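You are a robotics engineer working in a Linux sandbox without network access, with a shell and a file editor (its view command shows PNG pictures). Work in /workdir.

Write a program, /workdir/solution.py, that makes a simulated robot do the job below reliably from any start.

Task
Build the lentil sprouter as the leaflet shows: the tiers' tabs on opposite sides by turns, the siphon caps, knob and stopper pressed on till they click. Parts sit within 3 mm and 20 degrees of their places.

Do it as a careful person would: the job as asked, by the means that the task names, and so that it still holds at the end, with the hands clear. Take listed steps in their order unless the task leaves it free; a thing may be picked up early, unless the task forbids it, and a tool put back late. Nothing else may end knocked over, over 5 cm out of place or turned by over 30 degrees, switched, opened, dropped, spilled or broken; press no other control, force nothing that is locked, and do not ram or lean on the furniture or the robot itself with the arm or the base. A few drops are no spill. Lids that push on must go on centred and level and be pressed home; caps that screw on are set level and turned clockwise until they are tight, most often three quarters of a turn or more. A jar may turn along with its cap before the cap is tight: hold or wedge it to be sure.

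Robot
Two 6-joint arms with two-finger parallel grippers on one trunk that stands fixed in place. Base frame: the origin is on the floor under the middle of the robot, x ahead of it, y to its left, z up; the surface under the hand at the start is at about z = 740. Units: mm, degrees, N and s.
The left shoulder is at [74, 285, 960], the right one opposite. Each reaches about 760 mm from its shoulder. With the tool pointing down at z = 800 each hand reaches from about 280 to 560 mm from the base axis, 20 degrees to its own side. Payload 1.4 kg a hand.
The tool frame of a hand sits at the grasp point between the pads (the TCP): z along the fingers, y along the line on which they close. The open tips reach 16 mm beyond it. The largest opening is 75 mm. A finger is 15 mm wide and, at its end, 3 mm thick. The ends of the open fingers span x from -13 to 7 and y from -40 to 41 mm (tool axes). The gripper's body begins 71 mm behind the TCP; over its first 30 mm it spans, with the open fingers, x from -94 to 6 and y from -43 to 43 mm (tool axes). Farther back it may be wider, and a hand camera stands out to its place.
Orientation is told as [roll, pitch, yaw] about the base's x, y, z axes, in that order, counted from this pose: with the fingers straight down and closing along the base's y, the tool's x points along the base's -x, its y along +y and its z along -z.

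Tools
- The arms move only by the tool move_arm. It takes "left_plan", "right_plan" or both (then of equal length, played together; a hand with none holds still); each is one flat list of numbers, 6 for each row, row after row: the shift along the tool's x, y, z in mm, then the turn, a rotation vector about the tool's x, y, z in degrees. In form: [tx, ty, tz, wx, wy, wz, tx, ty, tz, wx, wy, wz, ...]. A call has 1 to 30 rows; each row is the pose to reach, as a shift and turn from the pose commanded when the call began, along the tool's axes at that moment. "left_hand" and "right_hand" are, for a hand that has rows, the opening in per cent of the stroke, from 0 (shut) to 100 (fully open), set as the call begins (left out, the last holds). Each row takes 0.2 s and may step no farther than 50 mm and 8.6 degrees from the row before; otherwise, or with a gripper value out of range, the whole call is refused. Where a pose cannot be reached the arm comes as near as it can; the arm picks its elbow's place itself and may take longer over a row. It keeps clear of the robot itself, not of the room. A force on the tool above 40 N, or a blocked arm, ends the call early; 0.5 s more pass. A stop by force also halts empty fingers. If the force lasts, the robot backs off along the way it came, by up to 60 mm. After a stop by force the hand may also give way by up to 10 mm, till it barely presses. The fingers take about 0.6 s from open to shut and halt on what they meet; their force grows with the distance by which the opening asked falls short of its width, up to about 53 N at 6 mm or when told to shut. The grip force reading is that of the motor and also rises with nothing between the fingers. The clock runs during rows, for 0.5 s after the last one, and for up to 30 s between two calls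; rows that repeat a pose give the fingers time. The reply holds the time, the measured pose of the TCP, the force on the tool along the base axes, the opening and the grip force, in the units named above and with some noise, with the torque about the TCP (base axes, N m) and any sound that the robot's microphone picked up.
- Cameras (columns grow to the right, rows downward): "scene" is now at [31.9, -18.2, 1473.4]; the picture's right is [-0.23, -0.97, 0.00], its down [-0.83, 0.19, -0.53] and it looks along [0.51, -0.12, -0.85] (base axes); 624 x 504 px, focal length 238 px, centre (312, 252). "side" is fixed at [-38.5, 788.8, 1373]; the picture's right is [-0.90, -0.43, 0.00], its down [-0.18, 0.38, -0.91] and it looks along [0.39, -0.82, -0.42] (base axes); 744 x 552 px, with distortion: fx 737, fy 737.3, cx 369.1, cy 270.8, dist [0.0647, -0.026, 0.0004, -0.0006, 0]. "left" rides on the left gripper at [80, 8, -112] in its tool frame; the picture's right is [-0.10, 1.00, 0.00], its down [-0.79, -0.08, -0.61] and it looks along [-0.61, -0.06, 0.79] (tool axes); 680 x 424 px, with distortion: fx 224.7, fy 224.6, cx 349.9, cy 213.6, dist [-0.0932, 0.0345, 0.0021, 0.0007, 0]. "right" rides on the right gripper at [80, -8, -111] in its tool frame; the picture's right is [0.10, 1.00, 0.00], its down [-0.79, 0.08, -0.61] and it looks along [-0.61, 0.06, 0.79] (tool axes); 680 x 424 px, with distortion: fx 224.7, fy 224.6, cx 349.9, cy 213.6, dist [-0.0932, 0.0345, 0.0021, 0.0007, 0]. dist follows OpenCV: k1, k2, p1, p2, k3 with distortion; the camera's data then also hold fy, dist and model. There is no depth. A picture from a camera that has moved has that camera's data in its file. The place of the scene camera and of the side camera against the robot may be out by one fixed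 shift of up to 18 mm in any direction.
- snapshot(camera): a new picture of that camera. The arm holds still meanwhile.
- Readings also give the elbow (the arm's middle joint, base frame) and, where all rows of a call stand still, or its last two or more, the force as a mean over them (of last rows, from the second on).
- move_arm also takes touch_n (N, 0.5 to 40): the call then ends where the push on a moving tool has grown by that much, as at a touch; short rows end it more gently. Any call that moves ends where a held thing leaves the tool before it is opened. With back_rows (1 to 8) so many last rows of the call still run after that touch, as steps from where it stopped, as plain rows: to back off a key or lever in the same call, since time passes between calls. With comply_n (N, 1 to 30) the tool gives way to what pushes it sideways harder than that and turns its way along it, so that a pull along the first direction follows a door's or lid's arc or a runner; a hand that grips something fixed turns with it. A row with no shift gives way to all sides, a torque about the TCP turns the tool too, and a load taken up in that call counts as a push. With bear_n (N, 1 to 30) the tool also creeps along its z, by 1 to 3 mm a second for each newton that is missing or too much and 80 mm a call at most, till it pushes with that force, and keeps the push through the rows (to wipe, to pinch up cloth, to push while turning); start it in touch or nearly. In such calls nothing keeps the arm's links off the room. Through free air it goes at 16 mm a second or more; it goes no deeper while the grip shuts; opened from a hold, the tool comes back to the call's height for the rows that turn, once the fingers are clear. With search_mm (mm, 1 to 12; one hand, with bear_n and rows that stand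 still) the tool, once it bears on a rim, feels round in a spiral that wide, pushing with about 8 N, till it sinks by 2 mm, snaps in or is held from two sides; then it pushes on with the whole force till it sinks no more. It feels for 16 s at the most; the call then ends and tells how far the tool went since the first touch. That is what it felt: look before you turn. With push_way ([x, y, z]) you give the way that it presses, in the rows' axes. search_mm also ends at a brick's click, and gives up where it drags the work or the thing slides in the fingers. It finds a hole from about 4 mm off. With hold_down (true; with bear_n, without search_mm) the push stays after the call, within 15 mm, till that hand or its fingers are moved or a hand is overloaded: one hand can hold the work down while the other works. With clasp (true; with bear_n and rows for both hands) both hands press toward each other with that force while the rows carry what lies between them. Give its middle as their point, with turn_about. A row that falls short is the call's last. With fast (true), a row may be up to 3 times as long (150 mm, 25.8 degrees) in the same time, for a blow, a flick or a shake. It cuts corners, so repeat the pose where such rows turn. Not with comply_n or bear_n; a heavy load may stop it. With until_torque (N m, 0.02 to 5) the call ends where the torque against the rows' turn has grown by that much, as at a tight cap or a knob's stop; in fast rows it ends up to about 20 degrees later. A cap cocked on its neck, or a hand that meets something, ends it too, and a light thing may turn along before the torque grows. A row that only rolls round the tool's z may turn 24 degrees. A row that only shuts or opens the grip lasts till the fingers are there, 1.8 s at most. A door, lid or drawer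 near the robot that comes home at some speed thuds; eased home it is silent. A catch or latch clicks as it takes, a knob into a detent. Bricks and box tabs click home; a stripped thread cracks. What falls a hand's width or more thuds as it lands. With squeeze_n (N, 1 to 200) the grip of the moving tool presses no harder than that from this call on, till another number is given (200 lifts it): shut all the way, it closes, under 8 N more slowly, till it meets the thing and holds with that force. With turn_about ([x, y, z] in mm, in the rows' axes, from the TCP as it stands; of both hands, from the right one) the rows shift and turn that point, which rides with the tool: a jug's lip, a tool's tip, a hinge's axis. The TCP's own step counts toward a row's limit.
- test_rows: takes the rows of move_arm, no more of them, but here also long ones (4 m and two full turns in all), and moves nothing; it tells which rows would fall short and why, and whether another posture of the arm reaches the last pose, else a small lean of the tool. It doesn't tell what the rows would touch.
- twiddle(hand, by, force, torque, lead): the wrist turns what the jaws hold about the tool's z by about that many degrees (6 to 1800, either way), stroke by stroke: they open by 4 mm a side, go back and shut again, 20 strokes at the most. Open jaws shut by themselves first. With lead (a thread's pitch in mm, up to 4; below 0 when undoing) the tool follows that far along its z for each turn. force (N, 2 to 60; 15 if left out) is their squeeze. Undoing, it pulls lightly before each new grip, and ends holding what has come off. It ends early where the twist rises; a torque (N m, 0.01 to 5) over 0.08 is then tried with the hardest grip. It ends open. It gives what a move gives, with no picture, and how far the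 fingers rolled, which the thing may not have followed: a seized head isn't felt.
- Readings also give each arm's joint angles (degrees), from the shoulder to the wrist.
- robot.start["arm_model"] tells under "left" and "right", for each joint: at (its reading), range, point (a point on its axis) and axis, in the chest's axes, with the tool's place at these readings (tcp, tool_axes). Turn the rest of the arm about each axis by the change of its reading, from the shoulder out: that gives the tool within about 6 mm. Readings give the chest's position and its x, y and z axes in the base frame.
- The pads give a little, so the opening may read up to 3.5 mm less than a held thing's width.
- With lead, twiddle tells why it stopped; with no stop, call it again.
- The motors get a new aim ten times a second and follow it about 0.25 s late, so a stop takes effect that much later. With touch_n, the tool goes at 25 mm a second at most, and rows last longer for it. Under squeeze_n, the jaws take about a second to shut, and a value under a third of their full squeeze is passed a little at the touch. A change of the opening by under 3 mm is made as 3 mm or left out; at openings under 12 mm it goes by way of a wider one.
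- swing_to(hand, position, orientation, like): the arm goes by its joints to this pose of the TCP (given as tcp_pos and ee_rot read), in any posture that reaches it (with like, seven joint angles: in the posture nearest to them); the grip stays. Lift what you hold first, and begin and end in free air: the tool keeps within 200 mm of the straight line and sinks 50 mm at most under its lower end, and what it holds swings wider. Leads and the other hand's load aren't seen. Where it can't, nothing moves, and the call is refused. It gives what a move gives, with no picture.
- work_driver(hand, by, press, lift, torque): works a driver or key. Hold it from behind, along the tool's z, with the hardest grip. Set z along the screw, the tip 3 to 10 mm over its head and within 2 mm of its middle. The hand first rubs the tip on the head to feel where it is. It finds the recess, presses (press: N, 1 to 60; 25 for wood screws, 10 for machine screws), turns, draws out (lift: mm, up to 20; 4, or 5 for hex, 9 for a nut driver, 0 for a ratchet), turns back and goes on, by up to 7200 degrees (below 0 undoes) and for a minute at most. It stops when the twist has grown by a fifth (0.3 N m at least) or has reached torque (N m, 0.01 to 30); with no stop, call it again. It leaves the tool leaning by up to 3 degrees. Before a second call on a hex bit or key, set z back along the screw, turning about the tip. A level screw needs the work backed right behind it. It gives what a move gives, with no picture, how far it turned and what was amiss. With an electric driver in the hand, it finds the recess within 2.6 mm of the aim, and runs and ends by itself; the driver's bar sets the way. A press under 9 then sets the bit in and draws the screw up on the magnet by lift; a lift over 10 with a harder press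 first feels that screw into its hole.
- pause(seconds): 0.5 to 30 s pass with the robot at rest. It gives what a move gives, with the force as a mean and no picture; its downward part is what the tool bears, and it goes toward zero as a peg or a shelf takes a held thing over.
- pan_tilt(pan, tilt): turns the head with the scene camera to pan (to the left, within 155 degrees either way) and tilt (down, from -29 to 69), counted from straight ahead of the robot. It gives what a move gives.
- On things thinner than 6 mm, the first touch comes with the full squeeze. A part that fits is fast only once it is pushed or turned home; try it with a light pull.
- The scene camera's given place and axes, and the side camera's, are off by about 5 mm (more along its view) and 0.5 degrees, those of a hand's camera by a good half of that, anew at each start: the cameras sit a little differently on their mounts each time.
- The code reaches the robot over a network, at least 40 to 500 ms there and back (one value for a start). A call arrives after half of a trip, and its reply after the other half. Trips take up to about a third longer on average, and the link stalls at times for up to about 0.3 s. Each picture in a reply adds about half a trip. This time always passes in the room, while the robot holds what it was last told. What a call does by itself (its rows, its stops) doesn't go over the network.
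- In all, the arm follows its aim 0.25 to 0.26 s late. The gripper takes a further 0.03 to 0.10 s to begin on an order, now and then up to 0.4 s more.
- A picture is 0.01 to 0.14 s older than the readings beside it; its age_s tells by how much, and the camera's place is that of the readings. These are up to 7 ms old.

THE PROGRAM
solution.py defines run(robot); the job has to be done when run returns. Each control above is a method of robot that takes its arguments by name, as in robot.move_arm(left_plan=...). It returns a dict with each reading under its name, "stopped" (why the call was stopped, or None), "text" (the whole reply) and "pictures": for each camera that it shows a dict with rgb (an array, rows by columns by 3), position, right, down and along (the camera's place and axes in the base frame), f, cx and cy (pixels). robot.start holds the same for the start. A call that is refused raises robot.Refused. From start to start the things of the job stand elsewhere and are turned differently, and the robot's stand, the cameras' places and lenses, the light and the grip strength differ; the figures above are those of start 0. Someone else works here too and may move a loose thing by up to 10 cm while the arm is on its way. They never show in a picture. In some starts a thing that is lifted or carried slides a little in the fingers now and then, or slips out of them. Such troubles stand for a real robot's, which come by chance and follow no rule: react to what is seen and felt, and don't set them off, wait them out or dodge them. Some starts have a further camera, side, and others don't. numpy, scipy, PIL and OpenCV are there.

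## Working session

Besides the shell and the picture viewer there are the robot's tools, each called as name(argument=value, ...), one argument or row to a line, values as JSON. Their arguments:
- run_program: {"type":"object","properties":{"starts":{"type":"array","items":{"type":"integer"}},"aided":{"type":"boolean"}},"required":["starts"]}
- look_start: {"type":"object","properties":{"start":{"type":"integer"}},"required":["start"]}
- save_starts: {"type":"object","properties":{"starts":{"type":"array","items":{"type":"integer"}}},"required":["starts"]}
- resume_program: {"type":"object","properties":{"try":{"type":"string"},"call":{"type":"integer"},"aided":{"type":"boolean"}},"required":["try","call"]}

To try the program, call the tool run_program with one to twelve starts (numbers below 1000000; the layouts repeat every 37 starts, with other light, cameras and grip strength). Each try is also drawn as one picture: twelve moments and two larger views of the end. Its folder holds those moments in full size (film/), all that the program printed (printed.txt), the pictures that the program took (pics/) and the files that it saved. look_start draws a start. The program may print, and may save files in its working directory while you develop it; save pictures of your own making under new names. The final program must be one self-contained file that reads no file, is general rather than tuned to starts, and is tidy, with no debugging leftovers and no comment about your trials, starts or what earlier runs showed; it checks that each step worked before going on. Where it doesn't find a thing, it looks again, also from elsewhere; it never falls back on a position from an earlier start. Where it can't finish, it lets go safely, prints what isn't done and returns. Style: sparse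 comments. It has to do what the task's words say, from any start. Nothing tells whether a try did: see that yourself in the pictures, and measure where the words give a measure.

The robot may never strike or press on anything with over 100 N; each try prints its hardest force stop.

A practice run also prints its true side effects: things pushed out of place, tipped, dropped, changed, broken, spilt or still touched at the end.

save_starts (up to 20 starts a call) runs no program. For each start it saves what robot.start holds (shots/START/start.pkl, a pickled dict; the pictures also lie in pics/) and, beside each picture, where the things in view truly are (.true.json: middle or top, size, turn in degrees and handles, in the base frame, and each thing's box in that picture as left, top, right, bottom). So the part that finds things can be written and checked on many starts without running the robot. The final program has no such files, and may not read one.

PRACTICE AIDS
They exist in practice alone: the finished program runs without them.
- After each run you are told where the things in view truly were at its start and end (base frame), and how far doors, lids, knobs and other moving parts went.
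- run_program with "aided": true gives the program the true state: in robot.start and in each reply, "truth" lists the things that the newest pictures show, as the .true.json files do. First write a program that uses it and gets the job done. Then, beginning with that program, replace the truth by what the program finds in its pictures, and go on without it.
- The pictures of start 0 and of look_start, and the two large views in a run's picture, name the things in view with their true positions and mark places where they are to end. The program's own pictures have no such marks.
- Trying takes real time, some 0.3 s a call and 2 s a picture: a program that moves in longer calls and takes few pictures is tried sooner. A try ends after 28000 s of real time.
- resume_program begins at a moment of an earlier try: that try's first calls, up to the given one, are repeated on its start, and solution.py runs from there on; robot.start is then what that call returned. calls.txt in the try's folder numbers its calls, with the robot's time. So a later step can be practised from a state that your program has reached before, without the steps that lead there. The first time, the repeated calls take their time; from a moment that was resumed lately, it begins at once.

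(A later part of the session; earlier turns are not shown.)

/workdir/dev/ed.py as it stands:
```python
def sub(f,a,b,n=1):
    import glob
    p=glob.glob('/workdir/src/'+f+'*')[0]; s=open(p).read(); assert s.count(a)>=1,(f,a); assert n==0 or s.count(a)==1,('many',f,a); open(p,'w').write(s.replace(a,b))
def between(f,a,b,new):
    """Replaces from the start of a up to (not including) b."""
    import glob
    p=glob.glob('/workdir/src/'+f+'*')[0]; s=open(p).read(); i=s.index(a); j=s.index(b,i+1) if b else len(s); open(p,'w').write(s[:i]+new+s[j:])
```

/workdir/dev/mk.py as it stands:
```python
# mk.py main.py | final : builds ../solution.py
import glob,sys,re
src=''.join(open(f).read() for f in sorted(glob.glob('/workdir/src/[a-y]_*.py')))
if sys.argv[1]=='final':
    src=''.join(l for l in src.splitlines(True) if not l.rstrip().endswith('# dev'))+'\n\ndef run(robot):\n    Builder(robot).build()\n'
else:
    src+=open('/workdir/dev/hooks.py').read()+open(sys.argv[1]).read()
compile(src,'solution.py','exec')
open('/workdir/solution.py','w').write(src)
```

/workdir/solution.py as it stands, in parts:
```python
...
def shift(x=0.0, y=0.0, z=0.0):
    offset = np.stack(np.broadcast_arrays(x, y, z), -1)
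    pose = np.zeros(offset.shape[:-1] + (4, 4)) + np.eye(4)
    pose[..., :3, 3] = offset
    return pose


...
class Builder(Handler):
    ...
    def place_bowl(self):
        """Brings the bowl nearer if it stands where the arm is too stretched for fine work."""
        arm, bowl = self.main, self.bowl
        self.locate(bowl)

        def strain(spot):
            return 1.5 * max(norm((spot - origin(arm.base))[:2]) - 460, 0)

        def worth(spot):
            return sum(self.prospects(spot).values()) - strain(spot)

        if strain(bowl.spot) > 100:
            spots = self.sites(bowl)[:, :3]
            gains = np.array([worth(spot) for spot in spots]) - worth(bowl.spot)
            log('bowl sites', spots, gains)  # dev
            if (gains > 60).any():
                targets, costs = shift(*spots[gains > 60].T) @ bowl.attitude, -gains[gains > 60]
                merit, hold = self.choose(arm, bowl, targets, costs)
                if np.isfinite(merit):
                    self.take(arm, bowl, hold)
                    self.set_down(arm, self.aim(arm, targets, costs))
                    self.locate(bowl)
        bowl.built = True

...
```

View /workdir/runs/048_start113/film.png

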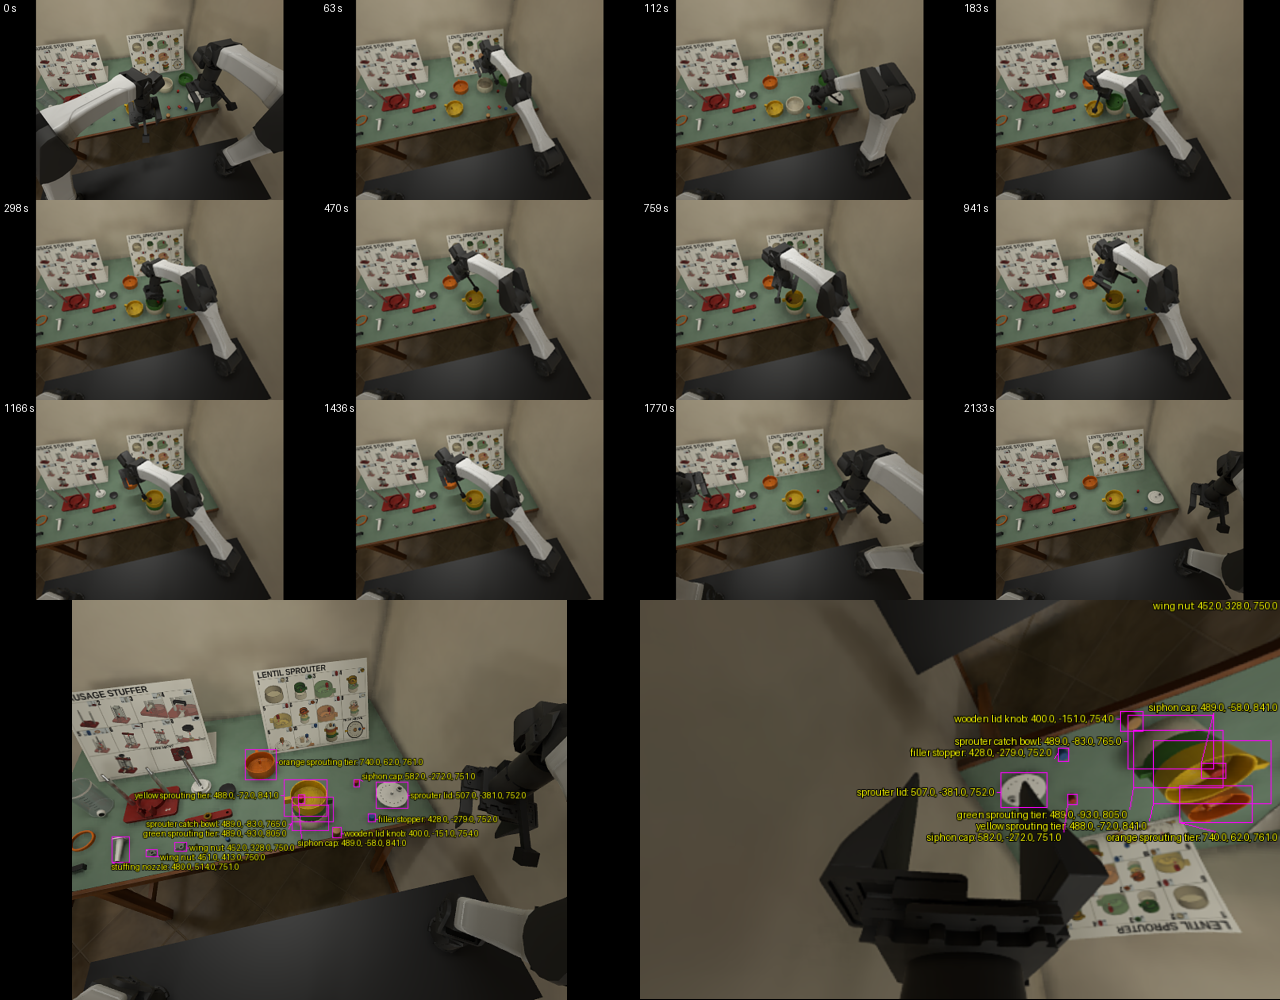

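```bash
cd /workdir/src && sed -n 1,480p f_eyes.py
```

```text
# ---------------------------------------------------------------- moving about and looking

# Middles and half sizes of the plate that carries the arms and of the arms' own feet.
BODY = np.array([((40, 0, 875), (132, 435, 20)), ((60, 300, 920), (60, 60, 40)), ((60, -300, 920), (60, 60, 40))])
# Where to look first: share of the way from right to left, depth on the table, swing and lean of the hand.
SURVEY = [(0.15, 150, 15, -10), (0.3, 260, 50, 20), (0.5, 140, -30, -10), (0.85, 160, -45, 0), (0.7, 280, 10, 25),
          (0.55, 130, 55, -10)]


class Workcell:
    def __init__(self, robot):
        self.robot = robot
        self.arms = [Arm(robot, 'right'), Arm(robot, 'left')]
        self.main, self.active = None, self.arms[0]
        self.calibration = Calibration(self.arms)
        self.room = Room()
        self.bowl, self.lid = Part('bowl', BOWL, 'white'), Part('lid', LID, 'white')
        self.tiers = [Part(colour + ' tier', TIER, colour) for colour in ('green', 'yellow', 'orange')]
        self.caps = [Part('siphon cap', CAP, 'red') for _ in range(3)]
        self.knob, self.stopper = Part('knob', KNOB, 'wood'), Part('stopper', STOPPER, 'blue')
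        self.parts = [self.bowl, *self.tiers, self.lid, *self.caps, self.knob, self.stopper]
        self.stack = [self.bowl]
        self.span, self.last_goal, self.bad_goals = None, None, []
        self.random = np.random.default_rng(0)

    def standing(self):
        return [part for part in self.parts if part.mark]

    def nearest(self, part):
        return min(self.arms, key=lambda arm: norm(part.middle - origin(arm.base)))

    def clearance(self, arm, poses, gap, ignore=(), load=None):
        """The least room round the hand and its load at each pose; the table counts as farther than it is."""
        points, radii = arm.balls(poses, gap)
        if load is not None:
            points = np.concatenate([points, carry(poses, load)], -2)
            radii = np.append(radii, np.zeros(len(load)))
        room = np.minimum(self.room.distance(points), points[..., 2] - TABLE + np.where(radii < 2, 8, 3))
        for middle, half in BODY:
            room = np.minimum(room, norm(np.maximum(np.abs(points - middle) - half, 0)) - 8)
        for part in self.standing():
            near = norm(points - part.middle) < part.kind.radius + 110
            if part not in ignore and near.any():
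                room[near] = np.minimum(room[near], part.distance(points[near]))
        for other in self.arms:
            if other is not arm:
                centres, sizes = other.balls(other.pose, other.gap)
                for centre, size in zip(centres[-30::2], sizes[-30::2]):
                    room = np.minimum(room, norm(points - centre) - size - 40)
        return (room - radii).min(-1)

    def travel(self, arm, goal, gap=None, then=None):
        """Takes the hand to goal by a roomy way, if it can go on from there to then."""
        arm.wobble = np.eye(4)
        self.last_goal = goal if then is None else then
        for _ in range(3):
            ends = arm.joints(np.array([goal] if then is None else [goal, then]))
            if not np.isfinite(ends).all():
                raise Failed('a pose is out of reach')
            paths = self.plan(arm, ends[0], max(arm.gap, gap or 0))
            path = next((path for path in paths if arm.admits(np.vstack([path[::2], ends[1:]]))), None)
            if path is None:
                raise Failed('there is no free way for the hand')
            if arm.follow(path, gap):
                return
            blocked = arm.reply['stopped'] or arm.leaning
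            reached = np.argmin(norm(path - arm.q))
            arm.play(path[np.maximum(reached - np.arange(1, 9), 0)])
            if blocked:
                break
        raise Failed('the arm is held up on its way')

    def plan(self, arm, end, gap):
        """Paths of joint readings, best first. Each has three waypoints, which are varied while room is lacking."""
        start, load = arm.q, carry(arm.grip, arm.held.kind.hull) if arm.held else None
        blend = np.maximum(1 - np.abs(np.linspace(0, 4, 49)[:, None] - np.arange(5)), 0)

        def judge(routes):
            paths = blend @ routes
            poses = arm.pose_at(paths)
            room = self.clearance(arm, poses, gap, load=load)
            length = np.cumsum(norm(np.diff(origin(poses), axis=1)) + np.abs(np.diff(paths, axis=1)).max(-1), 1)
            length = np.pad(length, ((0, 0), (1, 0)))
            wanted = np.minimum(room[:, :1] + length / 3, room[:, -1:] + (length[:, -1:] - length) / 3)
            lack = np.maximum(np.minimum(wanted, 25) - room, 0)
            cramp = np.maximum(min(arm.slack(routes[0, ::4]).min(), 3) - arm.slack(routes).min(1), 0)
            worst = (lack * np.where(room < 8, 2, 1)).max(1) + 3 * cramp
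            return length[:, -1] + 30 * worst + 30 * lack.mean(1), worst

        routes = np.array([[start, *waypoints, end] for waypoints in self.waypoints(arm, start, end)])
        routes = routes[np.isfinite(routes).all((1, 2))]
        costs, lacks = judge(routes)
        random = self.random
        for size in np.geomspace(16, 3, 16):
            if lacks[np.argmin(costs)] < 4:
                break
            trials = routes[np.argsort(costs)[random.geometric(0.25, 32).clip(1, len(costs)) - 1]]
            change = random.normal(size=(32, 3, 6)) * (random.random((32, 3, 1)) < 0.6) + random.normal(size=(32, 1, 6))
            trials[:, 1:4] += change * size * [0.5, 0.5, 0.7, 1, 1, 1.5] * (random.random((32, 1, 6)) < 0.6)
            trials[:, 1:4] = np.clip(trials[:, 1:4], JOINT_LOW + 4, JOINT_HIGH - 4)
            routes, costs, lacks = map(np.concatenate, zip((routes, costs, lacks), (trials, *judge(trials))))
        order = np.argsort(costs)
        log('travel', arm.name, origin(arm.pose_at(end)), end, 'cost %.0f lack %.0f of %d' % (costs[order[0]], lacks[order[0]], len(costs)))  # dev
        order = order[lacks[order] < 20]
        return blend @ routes[order[np.unique(np.geomspace(1, len(order), 6).astype(int)) - 1]] if len(order) else []

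    @staticmethod
    def waypoints(arm, start, end):
        def raised(q, by, back):
            poses = lifted(shift(*np.outer(-heading(q[0]), back + np.array([0, 25, 50, 80]))) @ arm.pose_at(q), by)
            reached = arm.reach(poses) > 3
            return arm.joints(poses[np.argmax(reached)]) if reached.any() else q + [0, -by / 6, 0, 0, 0, 0]

        yield np.linspace(start, end, 5)[1:4]
        for by, back in ((30, 0), (70, 0), (120, 0), (70, 70), (190, 0), (150, 90)):
            first, middle, last = (raised(q, by, back) for q in (start, (start + end) / 2, end))
            yield (start + middle) / 2, middle, (middle + end) / 2
            yield np.linspace(first, end, 4)[:3]
            yield np.linspace(start, last, 4)[1:]
            yield np.linspace(first, last, 3)
        for reach in (230, 320):
            q = (start + end) / 2
            high = arm.joints(tool_pose(origin(arm.base) + reach * heading(q[0]) + [0, 0, 70], q[0] - q[5], 10))
            yield raised(start, 60, 0), high, raised(end, 60, 0)

    def park(self, arm):
        yaws, leans = grid(arm.side * np.arange(-20, 61, 10.0), (0, 10))
        poses = tool_pose(origin(arm.base) + 175 * heading(yaws) + [0, 0, 60], yaws, leans)
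        room = np.minimum(self.clearance(arm, poses, STROKE), 70) + arm.side * yaws / 20 - leans / 10
        merit = room - 200 * (arm.reach(poses) < 1) - self.bad_luck(poses)
        self.travel(arm, poses[np.argmax(merit)], None if arm.held else STROKE)

    def cover(self, view, part=None):
        """Marks what the hand, its load and the parts in front of part hide in a view."""
        view.hidden[:] = 0
        arm = getattr(view, 'arm', None)
        if arm:
            tool = view.pose @ inverse(from_twist(arm.errors[12:]) @ arm.mount)
            pieces = [finger_piece(k, side, view.gap) for k in range(4) for side in (-1, 1)]
            pieces += [np.column_stack(grid((-94, 7), (-45, 45), (-66, -100))),
                       np.column_stack(grid((-70, -14), (-30, 30), (-90, -150)))]
            if arm.held and arm.held is not part:
                pieces.append(carry(arm.grip, arm.held.kind.body))
            for piece in pieces:
                view.hide(carry(tool, piece), 10 if not arm.calibrated else 2 if part is arm.held else 4)
        if part is self.knob:
            # The table's wooden edge has the knob's colour.
            for piece in self.room.edge():
                view.hide(piece, 1)
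        if part is None or not part.mark:
            return
        eye = origin(view.pose)
        for other in self.standing():
            beneath = other.ground < part.ground - 5
            if other is not part and not beneath and norm(other.middle - eye) < norm(part.middle - eye):
                view.hide(other.body(), 3)
            if other.kind is TIER and other.turn_known and (other is part or not beneath):
                view.hide(carry(other.pose, TAB), 2)

    def in_view(self, view, part):
        """How much of a part's outline a view shows; none if it is far off or seen too much from the side."""
        away = part.middle - origin(view.pose)
        distance = norm(away)
        steep = -away[2] - part.kind.height / 2 > distance * (0.25 if part.kind.big else 0.1)
        if not steep or distance > (620 if part.kind.big else 400) or norm(view.flat(part.middle)) > 1.6:
            return 0.0
        self.cover(view, part)
        return view.shows(view.pixels(view.outline(part.body(), 40)[0])).mean()

    def sight(self, view, part):
        """Fits a part where it was or, failing that, near by; gives the fit, if any, and where it started from."""
        rough, good = not view.arm.calibrated, 0.55 if part.kind.big else 0.72
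        fit = None if rough else fit_part(view, part, part.pose, (5, 5, 3))
        if fit and fit.quality > good and fit.shown > 0.35 and (fit.quality > 0.75 or norm(fit.shift) < 5):
            return fit, np.zeros(3)
        if part in self.stack[:-1]:
            return None, None
        others = [other.middle for other in self.standing()
                  if other.colour == part.colour and other is not part and abs(other.ground - part.ground) < 20]
        ground = 'table' if part.on_table else None
        for score, place in best_places([view], part, part.spot, 70 if rough else 130, ground, 4):
            if score > 0.55 and all(norm((place - other)[:2]) > part.kind.radius + 4 for other in others):
                start = place - part.spot
                spread = (12, 12, 12 if rough else 2)
                fit = fit_part(view, part, shift(*start) @ part.pose, spread, (10, 7, 4, 2.5, 2.5))
                return fit if fit.quality > (good if rough else 0.75) and fit.shown > 0.35 else None, start
        return None, None

    def displace(self, part, by):
        """Notes that a part has been moved, and with it the whole stack if it is on that."""
        along = [other for other in self.standing() if other.built] if part.built else [part]
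        for other in along:
            other.put(shift(*by[:2]) @ other.pose, up=0.5)
        part.turn_known = part.built and part.turn_known

    @staticmethod
    def bare_at(view, part):
        pixels = view.pixels(part.middle + np.vstack([circle(part.kind.radius * share, 0, 16) for share in (0.2, 0.5)]))
        return (view.match('table', pixels) > 0.4).mean()

    def look(self, arm):
        """A picture from the hand. A change is believed only when a second picture, with the arm at rest, shows it."""
        for trusting in (False, True):
            if trusting:
                self.robot.pause(seconds=0.7)
            view = arm.snapshot()
            view.pose = arm.camera(view.q, arm.errors)
            arm.wobble = np.eye(4)
            if self.measure(view, trusting):
                break
        self.cover(view)
        return view

    def compare(self, view):
        """The parts that a view shows, each with its fit and its place; by how much some have moved; those gone."""
        calibrated = view.arm.calibrated
        fits, moved, gone = {}, {}, []
        for part in self.standing():
            buried = part in self.stack[1:-1] or (part.built and not part.kind.big)
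            shown = self.in_view(view, part) if not buried and (part.kind.big or calibrated) else 0
            fit, start = self.sight(view, part) if shown > 0.4 else (None, None)
            if shown > 0.4: log('    sight %-12s d %.0f shown %.2f' % (part.name, norm(part.middle - origin(view.pose)), shown), *([] if not fit else ['q %.2f' % fit.quality, start + fit.shift]))  # dev
            if fit:
                miss = start + fit.free_shift
                slack = 2 + norm(part.middle - origin(view.pose)) / 100
                steady = not calibrated or miss @ np.linalg.solve(fit.covariance + slack ** 2 * np.eye(3), miss) < 9
                if steady or part not in self.stack[:-1]:
                    fits[part] = fit, part.mark.point + miss
                    if not steady:
                        moved[part] = start + fit.shift
            elif shown > 0.8 and calibrated and not part.built and self.bare_at(view, part) > 0.8:
                gone.append(part)
        return fits, moved, gone

    def measure(self, view, trusting=True):
        """Updates the parts and refines the arm's errors from a view; False if the view is in doubt."""
        arm = view.arm
        fits, moved, gone = self.compare(view)
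        if moved or gone: log('    MOVED', [(p.name, v) for p, v in moved.items()], 'GONE', [p.name for p in gone], 'of', len(fits))  # dev
        if not trusting and (moved or gone or not fits):
            return False
        if (len(moved) > 1 and len(fits) - len(moved) < 2) or (len(gone) > 1 and not fits):
            return False
        for part in gone:
            part.mark = None
        for part, by in moved.items():
            self.displace(part, by)
        for part, (fit, _) in fits.items():
            part.seen = view
            if isinstance(fit, SpotFit):
                part.attitude = part.turned(bearing((fit.motion @ part.attitude)[:3, 0]))
        seen = [(part.mark, point, fit.covariance) for part, (fit, point) in fits.items()]
        if seen:
            self.calibration.add(view, seen)
            self.calibration.solve()
            wobble = from_twist(view.sighting['wobble'])
            view.pose = arm.camera(view.q, arm.errors) @ wobble
            mount = from_twist(arm.errors[12:]) @ arm.mount
            arm.wobble = mount @ wobble @ inverse(mount)
            log('  look', arm.name, len(seen), 'wobble', view.sighting['wobble'], 'miss', view.sighting['miss'])  # dev
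        return True

    def scene(self):
        picture = self.robot.snapshot(camera='scene')['pictures']['scene']
        return View(picture, table_tint(picture['rgb']))

    def get_bearings(self):
        """Finds the table and the big parts from the head, with the arms out of the way."""
        picture = self.robot.start['pictures']['scene']
        self.room.carve(View(picture, table_tint(picture['rgb'])), 1300)
        self.room.find_table()
        self.room.assume(100, self.room.front + 350)
        for arm in self.arms:
            self.park(arm)
        pan, tilt = self.robot.start['head pan, tilt']
        for aside in (0, 20, -20):
            if aside:
                self.robot.pan_tilt(pan=pan + aside, tilt=tilt)
            view = self.scene()
            self.room.carve(view, 1300)
            self.room.find_table()
            self.find([view], self.parts[:5])
            if all(part.mark for part in self.parts[:5]):
                break
        if not self.bowl.mark:
            raise Failed('the bowl is not in sight')
        along = [(part.middle - self.room.spot(0, 0)) @ heading(self.room.depth + 90) for part in self.standing()]
        self.span = min(along), max(along)
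        self.room.assume(70, self.bowl.middle @ heading(self.room.depth) + 120)

    def grounds(self, part):
        """Where a loose part may have got to: the middle, radius and colour of each place."""
        top = self.stack[-1]
        yield self.room.spot(330, 200), 480, 'table'
        if part.last_spot is None:
            return
        if not part.kind.big:
            for other in self.standing():
                if other.kind.big and other not in self.stack[:-1] and other.upright:
                    yield other.mark.point + [0, 0, other.kind.floor], 48, other.colour
        elif top.built and top.kind.wall:
            yield top.mark.point + [0, 0, top.kind.height - NEST], 45, None

    def find(self, views, parts):
        """Looks all over the table, and in what stands on it, for those of the parts whose place is not known."""
        for part in parts:
            if part.mark:
                continue
            for view in views:
                self.cover(view, part)
            best = (0.3 if part.kind.big else 0.45, None)
            places = [place for ground in self.grounds(part) for place in best_places(views, part, *ground, 6)]
            for score, foot in places:
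                taken = any(norm((foot - other.middle)[:2]) < other.kind.radius + part.kind.radius - 4
                            and other.ground > foot[2] - 3 for other in self.standing())
                if taken or score < 0.45 or not self.room.on_table(foot, -15):
                    continue
                perched = part.kind.big and foot[2] > TABLE + 4
                misfit, pose = (0.3, shift(*foot)) if perched else self.posture(views, part, foot)
                log('  find', part.name, '%.2f %.2f' % (score, misfit), foot)  # dev
                astray = max(norm(foot - self.bowl.spot) - 300, 0) if self.bowl.mark else 0
                merit = score - 0.6 * misfit - astray / 1000
                if merit > best[0]:
                    best = (merit, pose)
            if best[1] is not None:
                part.tumbled = part.last_spot is not None
                part.put(best[1])
                part.turn_known = False

    def posture(self, views, part, foot):
        """Whether a part stands or, if it is small, lies at foot, and which way: the misfit (0 to 1) and the pose."""
        kind = part.kind
        views = [view for view in views if view.shows(view.pixels(foot + circle(20, 10, 8))).mean() > 0.6
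                 and norm(view.flat(foot)) < 1.3]
        views = sorted(views, key=lambda view: norm(foot - origin(view.pose)))[:3]
        if not views:
            return 0.5, shift(*foot)

        def lying(yaw):
            return resting(kind, foot, yaw, 90)

        def trial(pose):
            fits = [Fit(view, [carry(pose, kind.body)], part.colour, [6, 6, 0.5], (6, 3, 2.5), 40) for view in views]
            x, y, _ = np.median([fit.shift for fit in fits], 0)
            return np.mean([fit.misfit for fit in fits]), shift(x, y) @ pose

        standing = trial(shift(*foot))
        if kind.big or (standing[0] < 0.1 and len(views) > 1):
            return standing
        if kind is STOPPER:
            standing = min(standing, trial(resting(kind, foot, 0, 180)), key=lambda result: result[0])
        yaw = min(np.arange(0, 360 if kind is STOPPER else 180, 15.0), key=lambda yaw: trial(lying(yaw))[0])
        fallen = min((trial(lying(yaw + more)) for more in (-8, -4, 0, 4, 8)), key=lambda result: result[0])
        log('  posture', part.name, foot, 'standing %.2f lying %.2f' % (standing[0], fallen[0]), bearing(fallen[1][:3, 2]))  # dev
        return standing if standing[0] < fallen[0] + (0 if kind is CAP else 0.15) else fallen

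    def tab_at(self, view, part, yaws):
        """How much the view shows a tier's tab, beyond its outline, at each of these turns."""
        self.cover(view)
        view.hide(part.body(), 2)
        poses = shift(*part.mark.point) @ part.turned(yaws)
        middle, left, right = (view.pixels(carry(poses, np.column_stack(grid((62, 66, 70), [y], (18, 24, 31)))))
                               for y in (0, 19, -19))
        beside = np.minimum(*(view.match(part.colour, side) * view.shows(side) for side in (left, right)))
        return ((view.match(part.colour, middle) - beside) * view.shows(middle)).mean(1)

    def find_turn(self, view, part, least=0.22):
        """Finds a tier's or the lid's turn from its tab and the dark hole of its pipe or neck; gives the hole."""
        x, z, radius = part.kind.hole
        yaws = np.arange(0, 360, 1.5)
        poses = shift(*part.mark.point) @ part.turned(yaws)
        tab = self.tab_at(view, part, yaws) if part.kind is TIER else 0 * yaws
        self.cover(view, part)
        light = np.ptp(view.smooth, axis=-1) if part.kind is TIER else view.smooth.max(-1)
        inner = view.pixels(carry(poses, circle(0.45 * radius, z, 6, x)))
        outer = view.pixels(carry(poses, circle(radius + 1.6, z, 12, x)))
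        ring = np.percentile(view.sample(light, outer), 35, axis=1)
        hole = np.log((ring + 0.05) / (view.sample(light, inner).mean(1) + 0.05)) * view.shows(outer).all(1)
        strength = part.turns = 0.7 * part.turns + hole + 0.6 * ndimage.gaussian_filter1d(tab, 1.5, mode='wrap')
        best = np.argmax(strength - 9 * part.built * (np.abs(wrap(yaws - part.yaw)) > 25))
        rival = strength[np.abs(wrap(yaws - yaws[best])) > 20].max()
        spot = rough = origin(poses[best] @ shift(x, 0, z))
        for _ in range(3 if hole[best] > 0.22 else 0):
            patch = spot + np.vstack([circle(k * (radius + 1.2) / 5, 0, 6 * k) for k in range(1, 6)])
            values = view.sample(light, view.pixels(patch))
            weight = np.maximum((values.min() + np.percentile(values[-30:], 35)) / 2 - values, 0) + 1e-9
            spot = weight @ patch / weight.sum()
        centre = origin(part.pose @ shift(z=z))
        offset = spot - centre  # dev
        log('    turn', part.name, 'd %.0f strength %.2f hole %.2f tab %.2f rival %.2f yaw %.1f -> %.1f r %.1f' % (norm(spot - origin(view.pose)), strength[best], hole[best], tab[best], rival, wrap(yaws[best]), bearing(offset), norm(offset[:2])))  # dev
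        # Seen from the side, the pipe's flank is as dark as its hole.
        if abs(norm((spot - centre)[:2]) - x) > radius:
            spot, least = rough, 0.7
        if strength[best] < max(least, 1.8 * rival):
            return None
        part.attitude, part.turn_known = part.turned(bearing(spot - centre)), True
        if part.kind is LID:
            fit = SpotFit(view, part.pose, VENTS, (3, 3, 2))
            if fit.quality > 0.7:
                part.attitude = part.turned(bearing((fit.motion @ part.attitude)[:3, 0]))
        return spot

    def find_tilt(self, view, part):
        """Whether a tier or the lid is seen to rest askew; if it was on the stack, it no longer counts as built in."""
        self.cover(view, part)
        fit = Fit(view, [part.body()], part.colour, (8, 8, 6, 10, 10), (20, 14, 10, 6, 4, 2.5, 2.5), 160)
        log('    tilt', part.name, 'q %.2f shown %.2f' % (fit.quality, fit.shown), fit.shift, fit.tilt)  # dev
        likely = norm(fit.shift) < 15 and norm(fit.tilt) > 3 and (fit.motion @ part.pose)[2, 2] > 0.93
        if fit.quality < 0.72 or fit.shown < 0.5 or not likely:
            return False
        part.put(fit.motion @ part.pose, 3, 3)
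        part.seen = view
        if part.built:
            part.built = False
            self.stack.remove(part)
            raise Failed(f'the {part.name} sits askew')
        return True

    def right_way(self, view, part):
        """Evidence, from -1 to 1, that a small part's top and foot are not the other way round."""
        kind, eye = part.kind, origin(view.pose)
        self.cover(view, part)
        if kind is STOPPER:
            misfits = [fit_part(view, part, pose, (6, 6, 1)).misfit for pose in (part.pose, part.flipped)]
            log('    end', part.middle, 'misfits', misfits)  # dev
            return np.clip((misfits[1] - misfits[0]) / 0.1, -1, 1)
        # Caps and the knob have a bore in the foot, which is darker than its rim.
        facing = part.attitude[:3, 2] @ (eye - part.middle) / norm(eye - part.middle)
        faces = part.pose @ shift(*grid((-1, 0, 1), (-1, 0, 1), [kind.height * (facing > 0)]))
        bore, rim = (view.pixels(carry(faces, circle(share * kind.radius, 0, 16))) for share in (0.2, 0.73))
        width = abs(facing) * 2 * kind.radius * view.focal[0] / norm(eye - part.middle)
        if width < 6 or not view.shows(rim).all():
            return 0.0
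        light = view.rgb.max(-1) + 1e-3
        ratio = (view.sample(light, bore).mean(1) / np.percentile(view.sample(light, rim), 30, axis=1)).min()
        log('    end', part.middle, 'facing %.2f width %.1f ratio %.2f' % (facing, width, ratio))  # dev
        return np.sign(facing) * np.clip(np.log(ratio / 0.77) / 0.17, -1, 1) * min(width / 10, 1)

    def viewpoints(self, arm, target, distances, aims=(14,)):
        """Tool poses whose camera sees target at an angle aim off the fingers' direction, and their traits."""
        towards = bearing(target - origin(arm.base))
        swing, lean, distance, aim = grid(np.arange(-90, 91, 15), np.arange(-20, 46, 10), distances, aims)
        ahead = distance[:, None] * turn(Y, -aim)[:, :3, 2] + origin(arm.mount) * [1, 0, 1]
        poses = tool_pose(target, towards + swing, lean) @ shift(*-ahead.T)
        keep = arm.reach(poses) > 4
        poses = poses[keep]
        load = carry(arm.grip, arm.held.kind.hull) if arm.held else None
        room = self.clearance(arm, poses, STROKE, load=load) if len(poses) else np.zeros(0)
        return poses, distance[keep], swing[keep], lean[keep], room

    def survey(self, arm):
        """Pictures from several sides, new ones each time, which calibrate the arm and show what stands where."""
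        change = arm.calibrated * self.random.uniform(-1, 1, np.shape(SURVEY)) * (0.25, 90, 50, 15)
        views = []
        for share, depth, swing_wish, lean_wish in SURVEY + change:
            target = self.room.spot(self.span[0] + share * np.ptp(self.span), depth)
            poses, distance, swing, lean, room = self.viewpoints(arm, target, (300, 350, 400, 460, 530), (14, 25, 38))
            merit = np.minimum(room, 40) * 4 - distance / 4 - abs(lean - lean_wish) * 1.5 - abs(swing - swing_wish)
            if len(poses) and room[np.argmax(merit)] > 25:
                self.travel(arm, poses[np.argmax(merit)], STROKE)
                views.append(self.look(arm))
        if not arm.calibrated:
            if not arm.measure_mount(views):
                raise Failed('the fingertips cannot be made out')
            self.calibration.solve(6)
            arm.calibrated = True
            for _ in range(2):
                self.review(views)
        return views

    def review(self, views):
        """Measures earlier views anew with what is known by now."""
        for view in views:
            stale = getattr(view, 'sighting', None)
            self.calibration.sightings = [other for other in self.calibration.sightings if other is not stale]
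            view.pose = view.arm.camera(view.q, view.arm.errors)
            self.measure(view)
            self.cover(view)
```

```bash
cd /workdir/runs/048_start113 && grep -n -E "turn orange|TROUBLE|choose|find orange|travel left" out.txt | cut -c1-200 | head -60
```

```text
5:258  470.1     turn orange tier d 370 strength 0.06 hole 0.06 tab 0.00 rival -0.00 yaw 7.5 -> 7.5 r 24.0
10:261  473.2     turn orange tier d 370 strength 0.02 hole -0.02 tab 0.00 rival 0.02 yaw 7.5 -> 7.5 r 24.0
15:264  476.9     turn orange tier d 360 strength -0.00 hole -0.00 tab 0.00 rival -0.00 yaw -19.5 -> -19.5 r 24.0
20:267  480.4     turn orange tier d 371 strength 0.03 hole 0.03 tab 0.00 rival 0.02 yaw 7.5 -> 7.5 r 24.0
23:269  487.0 travel left [ 394.7  -201.24  853.55] [-58.91  56.18  56.55  29.41  75.96 -17.34] cost 1042 lack 0 of 27
28:273  497.8 travel left [352.64 -87.38 942.98] [-53.37  44.84  53.13  64.21  81.26 -24.88] cost 173 lack 0 of 27
34:276  501.1 travel left [467.6   58.25 874.09] [-27.73  45.96  64.35  57.25 105.97  44.25] cost 270 lack 0 of 27
40:279  505.8 travel left [516.76 115.28 844.34] [-22.33  64.95  35.52  76.18 100.31  54.55] cost 109 lack 0 of 27
44:282  508.8 travel left [471.56 -11.67 912.44] [-37.39  43.85  61.75  48.6   81.39 -18.69] cost 233 lack 0 of 27
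51:285  514.3 travel left [343.03 -42.05 911.25] [-47.75  45.79  55.06  72.33  88.67 -18.46] cost 156 lack 0 of 27
122:288  517.8 travel left [614.91 104.08 894.67] [-18.65  53.81  52.12  36.98  91.89   0.9 ] cost 354 lack 0 of 27
126:291  525.0     turn orange tier d 315 strength 0.06 hole 0.04 tab 0.00 rival 0.01 yaw 7.5 -> 7.5 r 24.0
127:291  525.0 travel left [621.91 184.74 922.62] [ -6.27  59.83  32.97  58.49 117.27  36.09] cost 125 lack 0 of 27
132:294  528.9     turn orange tier d 336 strength 0.07 hole 0.15 tab 0.00 rival 0.03 yaw 75.0 -> 75.0 r 24.0
133:294  528.9 travel left [569.8   36.7  922.62] [-31.05  59.41  33.53  58.07  66.47 -34.18] cost 231 lack 0 of 27
137:297  534.1     turn orange tier d 370 strength 0.02 hole 0.00 tab 0.00 rival 0.01 yaw 6.0 -> 6.0 r 24.0
138:297  534.1 travel left [628.94 130.62 894.66] [-13.58  58.35  43.23  43.13 104.55  16.53] cost 167 lack 0 of 27
142:300  538.4     turn orange tier d 315 strength 0.04 hole 0.03 tab 0.00 rival 0.00 yaw 6.0 -> 6.0 r 24.0
143:300  538.4 travel left [ 147.5   451.55 1020.  ] [ 54.32 -18.5  109.19  81.74  89.35  -5.1 ] cost 767 lack 0 of 27
195:337  599.4   find orange tier 0.79 0.09 [728.28  66.94 740.  ]
200:340  607.0     turn orange tier d 369 strength 0.02 hole 0.02 tab 0.00 rival 0.02 yaw 4.5 -> 4.5 r 24.0
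205:343  609.9     turn orange tier d 371 strength 0.04 hole 0.04 tab 0.00 rival -0.00 yaw 7.5 -> 7.5 r 24.0
210:346  613.6     turn orange tier d 367 strength -0.01 hole -0.03 tab 0.00 rival -0.02 yaw 4.5 -> 4.5 r 24.0
215:349  617.4     turn orange tier d 367 strength -0.01 hole 0.02 tab 0.00 rival -0.02 yaw -19.5 -> -19.5 r 24.0
218:351  624.1 travel left [616.49 104.59 894.5 ] [-18.62  54.49  50.72  37.66  91.83   0.77] cost 780 lack 0 of 27
223:355  632.5     turn orange tier d 315 strength 0.01 hole 0.03 tab 0.00 rival -0.00 yaw 6.0 -> 6.0 r 24.0
224:355  632.5 travel left [622.9  184.74 922.47] [ -6.34  61.55  29.61  60.1  117.27  35.9 ] cost 119 lack 0 of 27
229:358  636.2     turn orange tier d 335 strength 0.10 hole 0.17 tab 0.00 rival 0.04 yaw 75.0 -> 75.0 r 24.0
230:358  636.2 travel left [570.41  36.68 922.48] [-31.08  60.3   31.8   58.84  66.38 -34.25] cost 229 lack 0 of 27
234:361  641.4     turn orange tier d 368 strength 0.05 hole 0.04 tab 0.00 rival 0.01 yaw 4.5 -> 4.5 r 24.0
235:361  641.4 travel left [629.44 130.61 894.52] [-13.58  58.69  42.61  43.38 104.6   16.51] cost 166 lack 0 of 27
239:364  645.9     turn orange tier d 315 strength 0.09 hole 0.07 tab 0.00 rival 0.01 yaw 7.5 -> 7.5 r 24.0
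240:364  645.9 travel left [ 147.5   451.55 1020.  ] [ 54.28 -18.39 109.21  81.64  89.43  -5.16] cost 767 lack 0 of 27
245:369  657.5 TROUBLE neither hand can take the orange tier 
250:372  663.3     turn orange tier d 370 strength 0.07 hole -0.00 tab 0.00 rival -0.00 yaw 7.5 -> 7.5 r 24.0
255:375  666.3     turn orange tier d 371 strength 0.05 hole 0.00 tab 0.00 rival -0.00 yaw 7.5 -> 7.5 r 24.0
260:378  669.9     turn orange tier d 368 strength 0.03 hole -0.00 tab 0.00 rival 0.00 yaw 7.5 -> 7.5 r 24.0
265:381  673.5     turn orange tier d 370 strength 0.02 hole 0.00 tab 0.00 rival 0.00 yaw 7.5 -> 7.5 r 24.0
268:383  679.5 travel left [615.84 103.97 894.58] [-18.71  54.34  51.    37.48  91.88   0.72] cost 792 lack 0 of 27
273:387  687.9     turn orange tier d 316 strength 0.01 hole 0.00 tab 0.00 rival 0.00 yaw 7.5 -> 7.5 r 24.0
274:387  687.9 travel left [570.48  36.87 922.53] [-31.07  60.27  31.84  58.79  66.38 -34.24] cost 121 lack 0 of 27
278:390  691.7     turn orange tier d 365 strength 0.01 hole 0.00 tab 0.00 rival 0.00 yaw 7.5 -> 7.5 r 24.0
279:390  691.7 travel left [629.46 130.85 894.57] [-13.53  58.62  42.76  43.26 104.67  16.52] cost 165 lack 0 of 27
283:393  696.1     turn orange tier d 313 strength 0.04 hole 0.03 tab 0.00 rival 0.00 yaw 7.5 -> 7.5 r 24.0
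284:393  696.1 travel left [570.5   36.82 922.53] [-31.06  60.18  32.05  58.63  66.43 -34.23] cost 167 lack 0 of 27
288:396  700.7     turn orange tier d 368 strength 0.03 hole 0.00 tab 0.00 rival 0.00 yaw 7.5 -> 7.5 r 24.0
289:396  700.7 travel left [ 147.5   451.55 1020.  ] [ 54.47 -18.24 109.16  81.57  89.59  -4.97] cost 810 lack 0 of 27
348:434  767.2   find orange tier 0.84 0.12 [724.28  66.94 740.  ]
353:437  776.0     turn orange tier d 371 strength 0.01 hole 0.01 tab 0.00 rival 0.01 yaw 33.0 -> 33.0 r 24.0
358:440  779.1     turn orange tier d 368 strength 0.02 hole 0.02 tab 0.00 rival 0.01 yaw -18.0 -> -18.0 r 24.0
363:443  782.9     turn orange tier d 371 strength 0.01 hole 0.03 tab 0.00 rival 0.01 yaw 40.5 -> 40.5 r 24.0
368:446  786.5     turn orange tier d 370 strength 0.00 hole -0.00 tab 0.00 rival -0.02 yaw 34.5 -> 34.5 r 24.0
371:448  792.4 travel left [616.24 104.51 894.47] [-18.62  54.41  50.92  37.47  91.96   0.75] cost 798 lack 0 of 27
376:452  800.8     turn orange tier d 316 strength 0.05 hole 0.07 tab 0.00 rival -0.02 yaw 9.0 -> 9.0 r 24.0
377:452  800.8 travel left [570.75  37.14 922.43] [-31.02  60.28  31.86  58.72  66.44 -34.22] cost 122 lack 0 of 27
381:455  804.5     turn orange tier d 364 strength 0.01 hole -0.02 tab 0.00 rival -0.00 yaw 7.5 -> 7.5 r 24.0
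382:455  804.5 travel left [629.58 130.99 894.48] [-13.52  58.66  42.68  43.27 104.68  16.53] cost 164 lack 0 of 27
386:458  809.0     turn orange tier d 315 strength 0.05 hole 0.06 tab 0.00 rival -0.01 yaw 6.0 -> 6.0 r 24.0
387:458  809.0 travel left [570.65  36.91 922.46] [-31.05  60.24  31.92  58.67  66.44 -34.21] cost 165 lack 0 of 27
391:461  813.5     turn orange tier d 369 strength 0.05 hole 0.01 tab 0.00 rival -0.01 yaw 6.0 -> 6.0 r 24.0
```

```bash
cd /workdir/src && cat e_room.py; sed -n 1,140p c_arm.py
```

```text
# ---------------------------------------------------------------- the room

class Room:
    """The table, and how high things stand on it: space is free where a view shows the table through it."""

    CELL = 6.0
    CORNER = np.array([-60.0, -780.0, TABLE])
    SHAPE = (180, 260, 60)
    TALLEST = 290

    def __init__(self):
        self.cells = self.CORNER + self.CELL * np.stack(np.mgrid[:self.SHAPE[0], :self.SHAPE[1], :1], -1)[:, :, 0]
        self.depth = self.front = self.end = self.field = self.built_from = None
        self.forget()

    def forget(self):
        # Spires are heights carved with a margin, which spares thin rods.
        self.heights, self.spires = np.full((2, *self.SHAPE[:2]), np.inf)
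        self.votes = np.zeros(self.SHAPE[:2])

    def carve(self, view, reach):
        table = (likeness(view.smooth, 'table') > 0.4).astype(np.float32)
        table = cv2.erode(table, np.ones((2, 2))) * (1 - view.hidden)
        inland = cv2.distanceTransform(table.astype(np.uint8), cv2.DIST_L2, 3) / view.focal[0]
        away = origin(view.pose) - self.cells
        for height in (220, 170, 130, 100, 80, 60, 48, 36, 24, 12, 0):
            if TABLE + height < view.pose[2, 3] - 50:
                pixels, near = view.pixels(self.cells + [0, 0, height]), norm(away) < reach
                free, wide = view.sample(table, pixels) > 0.6, view.sample(inland, pixels) * norm(away) > 10
                self.heights[near & free & (self.heights > height)] = height
                self.spires[near & wide & (self.spires > height)] = height
        pixels = view.pixels(self.cells)
        self.votes += view.shows(pixels) * (view.sample(table, pixels) - 0.5) * (away[..., 2] / norm(away) ** 2) ** 2

    def bare(self, points):
        """How far round points most views show bare table; low things slip through the carving."""
        index = np.round((points - self.CORNER)[..., :2] / self.CELL).astype(int)
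        return self.CELL * ndimage.distance_transform_edt(self.votes > 0)[index[..., 0], index[..., 1]]

    def find_table(self):
        labels, _ = ndimage.label(ndimage.binary_opening(self.heights == 0, iterations=2))
        bare = self.cells[(labels > 0) & (np.bincount(labels.ravel())[labels] > 250)]
        if len(bare) < 500:
            raise Failed('the table is not in sight')
        depths = bare @ heading(np.arange(-70, 70.1, 0.5)).T
        fronts = np.percentile(depths, 0.2, axis=0)
        best = np.argmax((depths < fronts + 20).sum(0))
        self.depth, self.front = -70 + 0.5 * best, fronts[best]
        self.end = np.percentile(bare @ heading(self.depth + 90), 0.1)
        log('table', self.depth, self.front, self.end)  # dev

    def on_table(self, points, margin):
        along = points @ heading(self.depth + 90)
        return (points @ heading(self.depth) > self.front + margin) & (along > self.end + margin)

    def spot(self, along, depth):
        """The point on the table so far from its right end and from its front."""
        return origin(turn(Z, self.depth) @ shift(self.front + depth, self.end + along, TABLE))

    def edge(self):
        return [np.array([self.spot(start + along, depth) for along in (0, 60) for depth in (-22, 0)])
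                for start in range(0, 780, 60)]

    def assume(self, height, back):
        """Before the table has been looked over: things of this height, up to the depth back."""
        depth = self.cells @ heading(self.depth)
        self.build(np.where(depth < back, height, np.inf))

    def update(self, parts):
        """What stands where these parts are is no clutter."""
        for part in parts:
            if part.mark:
                away = norm((self.cells - part.middle)[..., :2]) - part.kind.radius
                near = (away < (28 if part.kind.big else 16)) & self.on_table(self.cells, 0)
                self.heights[near], self.votes[near] = 0, 1e-6
                self.spires[away < 90 * part.kind.big] = 0
        heights = np.where(self.heights < 24, self.heights, np.maximum(self.heights, self.spires))
        if not np.array_equal(heights, self.built_from):
            self.build(heights)

    def build(self, heights):
        self.built_from = heights.copy()
        along = self.cells @ heading(self.depth + 90)
        heights = np.where(self.cells @ heading(self.depth) < self.front + 15, 0, heights)
        heights = np.where(along < self.end + 20, 0, heights)
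        heights = ndimage.grey_opening(np.minimum(heights, self.TALLEST), (2, 2))
        solid = heights[..., None] > self.CELL * np.arange(self.SHAPE[2])
        self.field = (ndimage.distance_transform_edt(~solid) * self.CELL - self.CELL).astype(np.float32)

    def distance(self, points):
        """From points to the wall at the table's right end and to all that is not a part."""
        index = np.moveaxis((points - self.CORNER) / self.CELL, -1, 0)
        clutter = ndimage.map_coordinates(self.field, index, order=1, mode='nearest')
        clutter = np.maximum(clutter, points[..., 2] - TABLE - self.TALLEST)
        return np.minimum(clutter, points @ heading(self.depth + 90) - self.end)


# ---------------------------------------------------------------- arms

STROKE = 75.0
TIP = 16.0
# Sections of a finger: z, x of its back edge (the front edge is at 7), thickness.
FINGER = np.array([(TIP, -4.5, 2.5), (-12, -30, 7), (-35, -56, 15), (-47, -96, 19), (-70, -96, 23)])
# Joint offsets; shift and turn of the arm's base; shift and turn of the camera about the TCP.
ERROR_SPREAD = np.repeat([2.5, 2.5, 8.0, 1.0, 0.3, 0.4], 3)
# Newton millimetres for each degree by which a joint trails its command.
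STIFFNESS = np.array([8000, 8000, 7000, 200, 200, 200])
# How much the camera's pose may differ from the model in any one picture.
WOBBLE_SPREAD = np.repeat([0.7, 0.15], 3)
# How far the fingertips' outline seems shifted when the camera sits as it should.
MOUNT_BIAS = np.array([0.0, 0.0, -1.6])


def finger_piece(index, side, gap):
    return np.array([(x, side * (gap / 2 + y), z) for z, back, thick in FINGER[index:index + 2]
                     for x in (back, 7) for y in (0, thick)])


def hand_balls(gap):
    """Centres (tool axes) and radii of balls that cover the hand, with some slack away from the tips."""
    balls = []
    for z in (16, 11, 6, 0, -6, -12, -20, -28, -35, -47, -60):
        back, thick = (np.interp(-z, -FINGER[:, 0], FINGER[:, k]) for k in (1, 2))
        balls += [(x, side * (gap / 2 + y), z, (TIP - z) / 20) for side in (-1, 1) for y in (0, thick)
                  for x in np.linspace(back, 7, 3 if z > -10 else 5)]
    balls += [(x, y, z, 20) for x in (-78, -44, -10) for y in (-28, 0, 28) for z in (-84, -110)]
    balls += [(x, y, -120, 20) for x in (30, 60, 86) for y in (-12, 12)]
    balls = np.array(balls, float)
    return balls[:, :3], balls[:, 3]


class Arm:
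    def __init__(self, robot, name):
        self.robot, self.name = robot, name
        self.side = 1 if name == 'left' else -1
        points = np.array(robot.start['arm_model'][name]['point']) + np.round(robot.start['chest position'])
        self.base = shift(points[0, 0], points[0, 1], points[1, 2])
        self.mount = (turn(Z, 5.6 * self.side) @ shift(80.4, 0, -111.55 - 0.45 * self.side)
                      @ turn(Y, -37.7) @ turn(Z, 90))
        self.expected = np.zeros(18)
        self.errors = np.zeros(18)
        self.wobble = np.eye(4)
        self.tint = table_tint(robot.start['pictures'][name]['rgb'])
        self.calibrated = self.clicked = False
        self.held = self.grip = None
        self.note(robot.start)

    def note(self, reply):
        roll, pitch, yaw = reply[self.name + '_ee_rot']
        self.read = shift(*reply[self.name + '_tcp_pos']) @ turn(Z, yaw) @ turn(Y, pitch) @ turn(X, roll) @ turn(Y, 180)
        self.force = np.array(reply[self.name + '_contact_force'], float)
        self.gap = reply[self.name + '_finger_gap']
        self.reply = reply

    def read_joints(self, read):
        return solve_joints(inverse(self.base) @ read)

    def true_base(self):
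        return self.base @ from_twist(self.errors[6:12])

    def camera(self, q, errors):
        tool = self.base @ from_twist(errors[..., 6:12]) @ links(q + errors[..., :6])[3]
        return tool @ from_twist(errors[..., 12:]) @ self.mount

    def joints(self, pose):
        """What the joints have to read for the tool to be truly at pose."""
        return solve_joints(inverse(self.true_base()) @ pose @ inverse(self.wobble)) - self.errors[:6]

    def pose_at(self, q):
        return self.true_base() @ links(q + self.errors[:6])[3] @ self.wobble

    @property
    def q(self):
        return self.read_joints(self.read)

    @property
    def pose(self):
        return self.pose_at(self.q)

    @property
    def leaning(self):
        return 'leant on' in self.reply['text']

    def slack(self, q):
        """Degrees left to the nearest joint limit; on a stretched arm the wrist bends less far."""
        wrist = JOINT_HIGH[3] - q[..., 3] - self.errors[3] - 0.3 * np.maximum(55 - q[..., 2], 0)
        return np.nan_to_num(np.minimum(np.minimum(q - JOINT_LOW, JOINT_HIGH - q).min(-1), wrist), nan=-90.0)

    def reach(self, *poses):
        return np.min([self.slack(self.joints(pose)) for pose in poses], 0)

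    def rise(self, height):
        """Straight up, as far as the joints allow."""
        path = self.joints(lifted(self.pose, np.arange(8, height + 7, 8).clip(0, height)))
        path = path[np.minimum.accumulate(self.slack(path)) > min(self.slack(self.q), 0) - 3]
        if len(path):
            self.play(path)

    def balls(self, pose, gap):
        points, radii = hand_balls(gap)
        q = np.nan_to_num(self.joints(pose)) + self.errors[:6]
        elbow, end, wrist, _ = (self.true_base() @ frame for frame in links(q))
        limb = [carry(elbow, [(-60, 0, 60), (-60, 0, 150)]), carry(wrist, [(0, 0, 0), (0, 0, 35)]),
                carry(end, [(0, 0, 0), (-35, 0, WRIST), (-72, 0, WRIST)])]
        return np.concatenate([carry(pose, points)] + limb, -2), np.append(radii, [45, 45, 42, 42, 48, 42, 36])

    def rows(self, path, since=None):
        """The plan that leads through joint readings, counted from where the tool is read to be, or from since."""
        if not np.isfinite(path).all():
            raise Failed('a pose is out of reach')
        rows = to_twist(inverse(self.read if since is None else since) @ self.base @ links(np.asarray(path))[3])
        for before, row in zip(rows[:, 3:], rows[1:, 3:]):
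            if norm(row - before) > 180:
                row *= 1 - 360 / norm(row)
        return {self.name + '_plan': rows.round(3).ravel().tolist()}

    def admits(self, path):
        """Whether the robot lets the arm go this way, clear of its own body."""
        try:
            text = self.robot.test_rows(**self.rows(path))['text']
        except self.robot.Refused as refusal:  # dev
            log('TEST REFUSED', refusal); return False  # dev
        except self.robot.Refused:
            return False
        if 'fall short' in text: log('NOT ADMITTED' if 'would meet' in text else 'short', text[:200])  # dev
        return 'would meet' not in text

    def play(self, path, gap=None, since=None, **options):
        """Moves through joint readings, one a row; tells why it was stopped, if it was."""
        if gap is not None:
            options[self.name + '_hand'] = float(np.clip(100 * gap / STROKE, 0, 100))
        try:
            self.note(self.robot.move_arm(**self.rows(path, since), **options))
        except self.robot.Refused as refusal:
            raise Failed(f'a move was refused: {refusal}')
```

```bash
cd /workdir/dev && cat > e18.py <<'E'
from ed import *
sub('h_',"""            if (gains > 60).any():
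                targets, costs = shift(*spots[gains > 60].T) @ bowl.attitude, -gains[gains > 60]
""","""            better = gains > 35
            if better.any():
                targets, costs = shift(*spots[better].T) @ bowl.attitude, -gains[better]
""")
E
python e18.py && python mk.py final && wc -l ../solution.py && awk 'length>120' ../solution.py | wc -l; python unused.py; grep -n -E "log\(|side\(self|save_state|pickle|open\(|# dev|truth" ../solution.py; sed -n 1,40p ../solution.py
```

```text
1983 ../solution.py
0
attrs set()
def run
undefined set()
164:    chroma = np.log(smooth / smooth[..., 1:2])[smooth[..., 1] > 50]
171:    table = colours[np.argmax(np.log(counts[peaks]) - 15 * colours.sum(1))]
1292:        hole = np.log((ring + 0.05) / (view.sample(light, inner).mean(1) + 0.05)) * view.shows(outer).all(1)
1346:        return np.sign(facing) * np.clip(np.log(ratio / 0.77) / 0.17, -1, 1) * min(width / 10, 1)
1546:            ease = 60 * np.log(np.clip(room, 1, 14)) + 30 * np.minimum(room - 1, 0)
1547:            merit[batch] = np.where(room > least, ease, -np.inf) + 20 * np.log(np.minimum(reach[batch], 15) + 2)
"""Builds the lentil sprouter: bowl, three tiers with their siphon caps, lid, knob and stopper.

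Poses are 4x4 matrices in the base frame (mm, degrees). The arms read their own pose some degrees
wrong, so every picture from a hand also refines a model of that error.
"""
from functools import partial

import cv2
import numpy as np
from scipy import ndimage
from scipy.spatial.transform import Rotation

TABLE = 740.0
X, Y, Z = 0, 1, 2


class Failed(Exception):
    pass


# ---------------------------------------------------------------- geometry

def shift(x=0.0, y=0.0, z=0.0):
    offset = np.stack(np.broadcast_arrays(x, y, z), -1)
    pose = np.zeros(offset.shape[:-1] + (4, 4)) + np.eye(4)
    pose[..., :3, 3] = offset
    return pose


def turn(axis, degrees):
    angle = np.radians(degrees)
    i, j = (axis + 1) % 3, (axis + 2) % 3
    pose = np.zeros(np.shape(angle) + (4, 4)) + np.eye(4)
    pose[..., i, i] = pose[..., j, j] = np.cos(angle)
    pose[..., j, i] = np.sin(angle)
    pose[..., i, j] = -np.sin(angle)
    return pose


def from_twist(twist):
```

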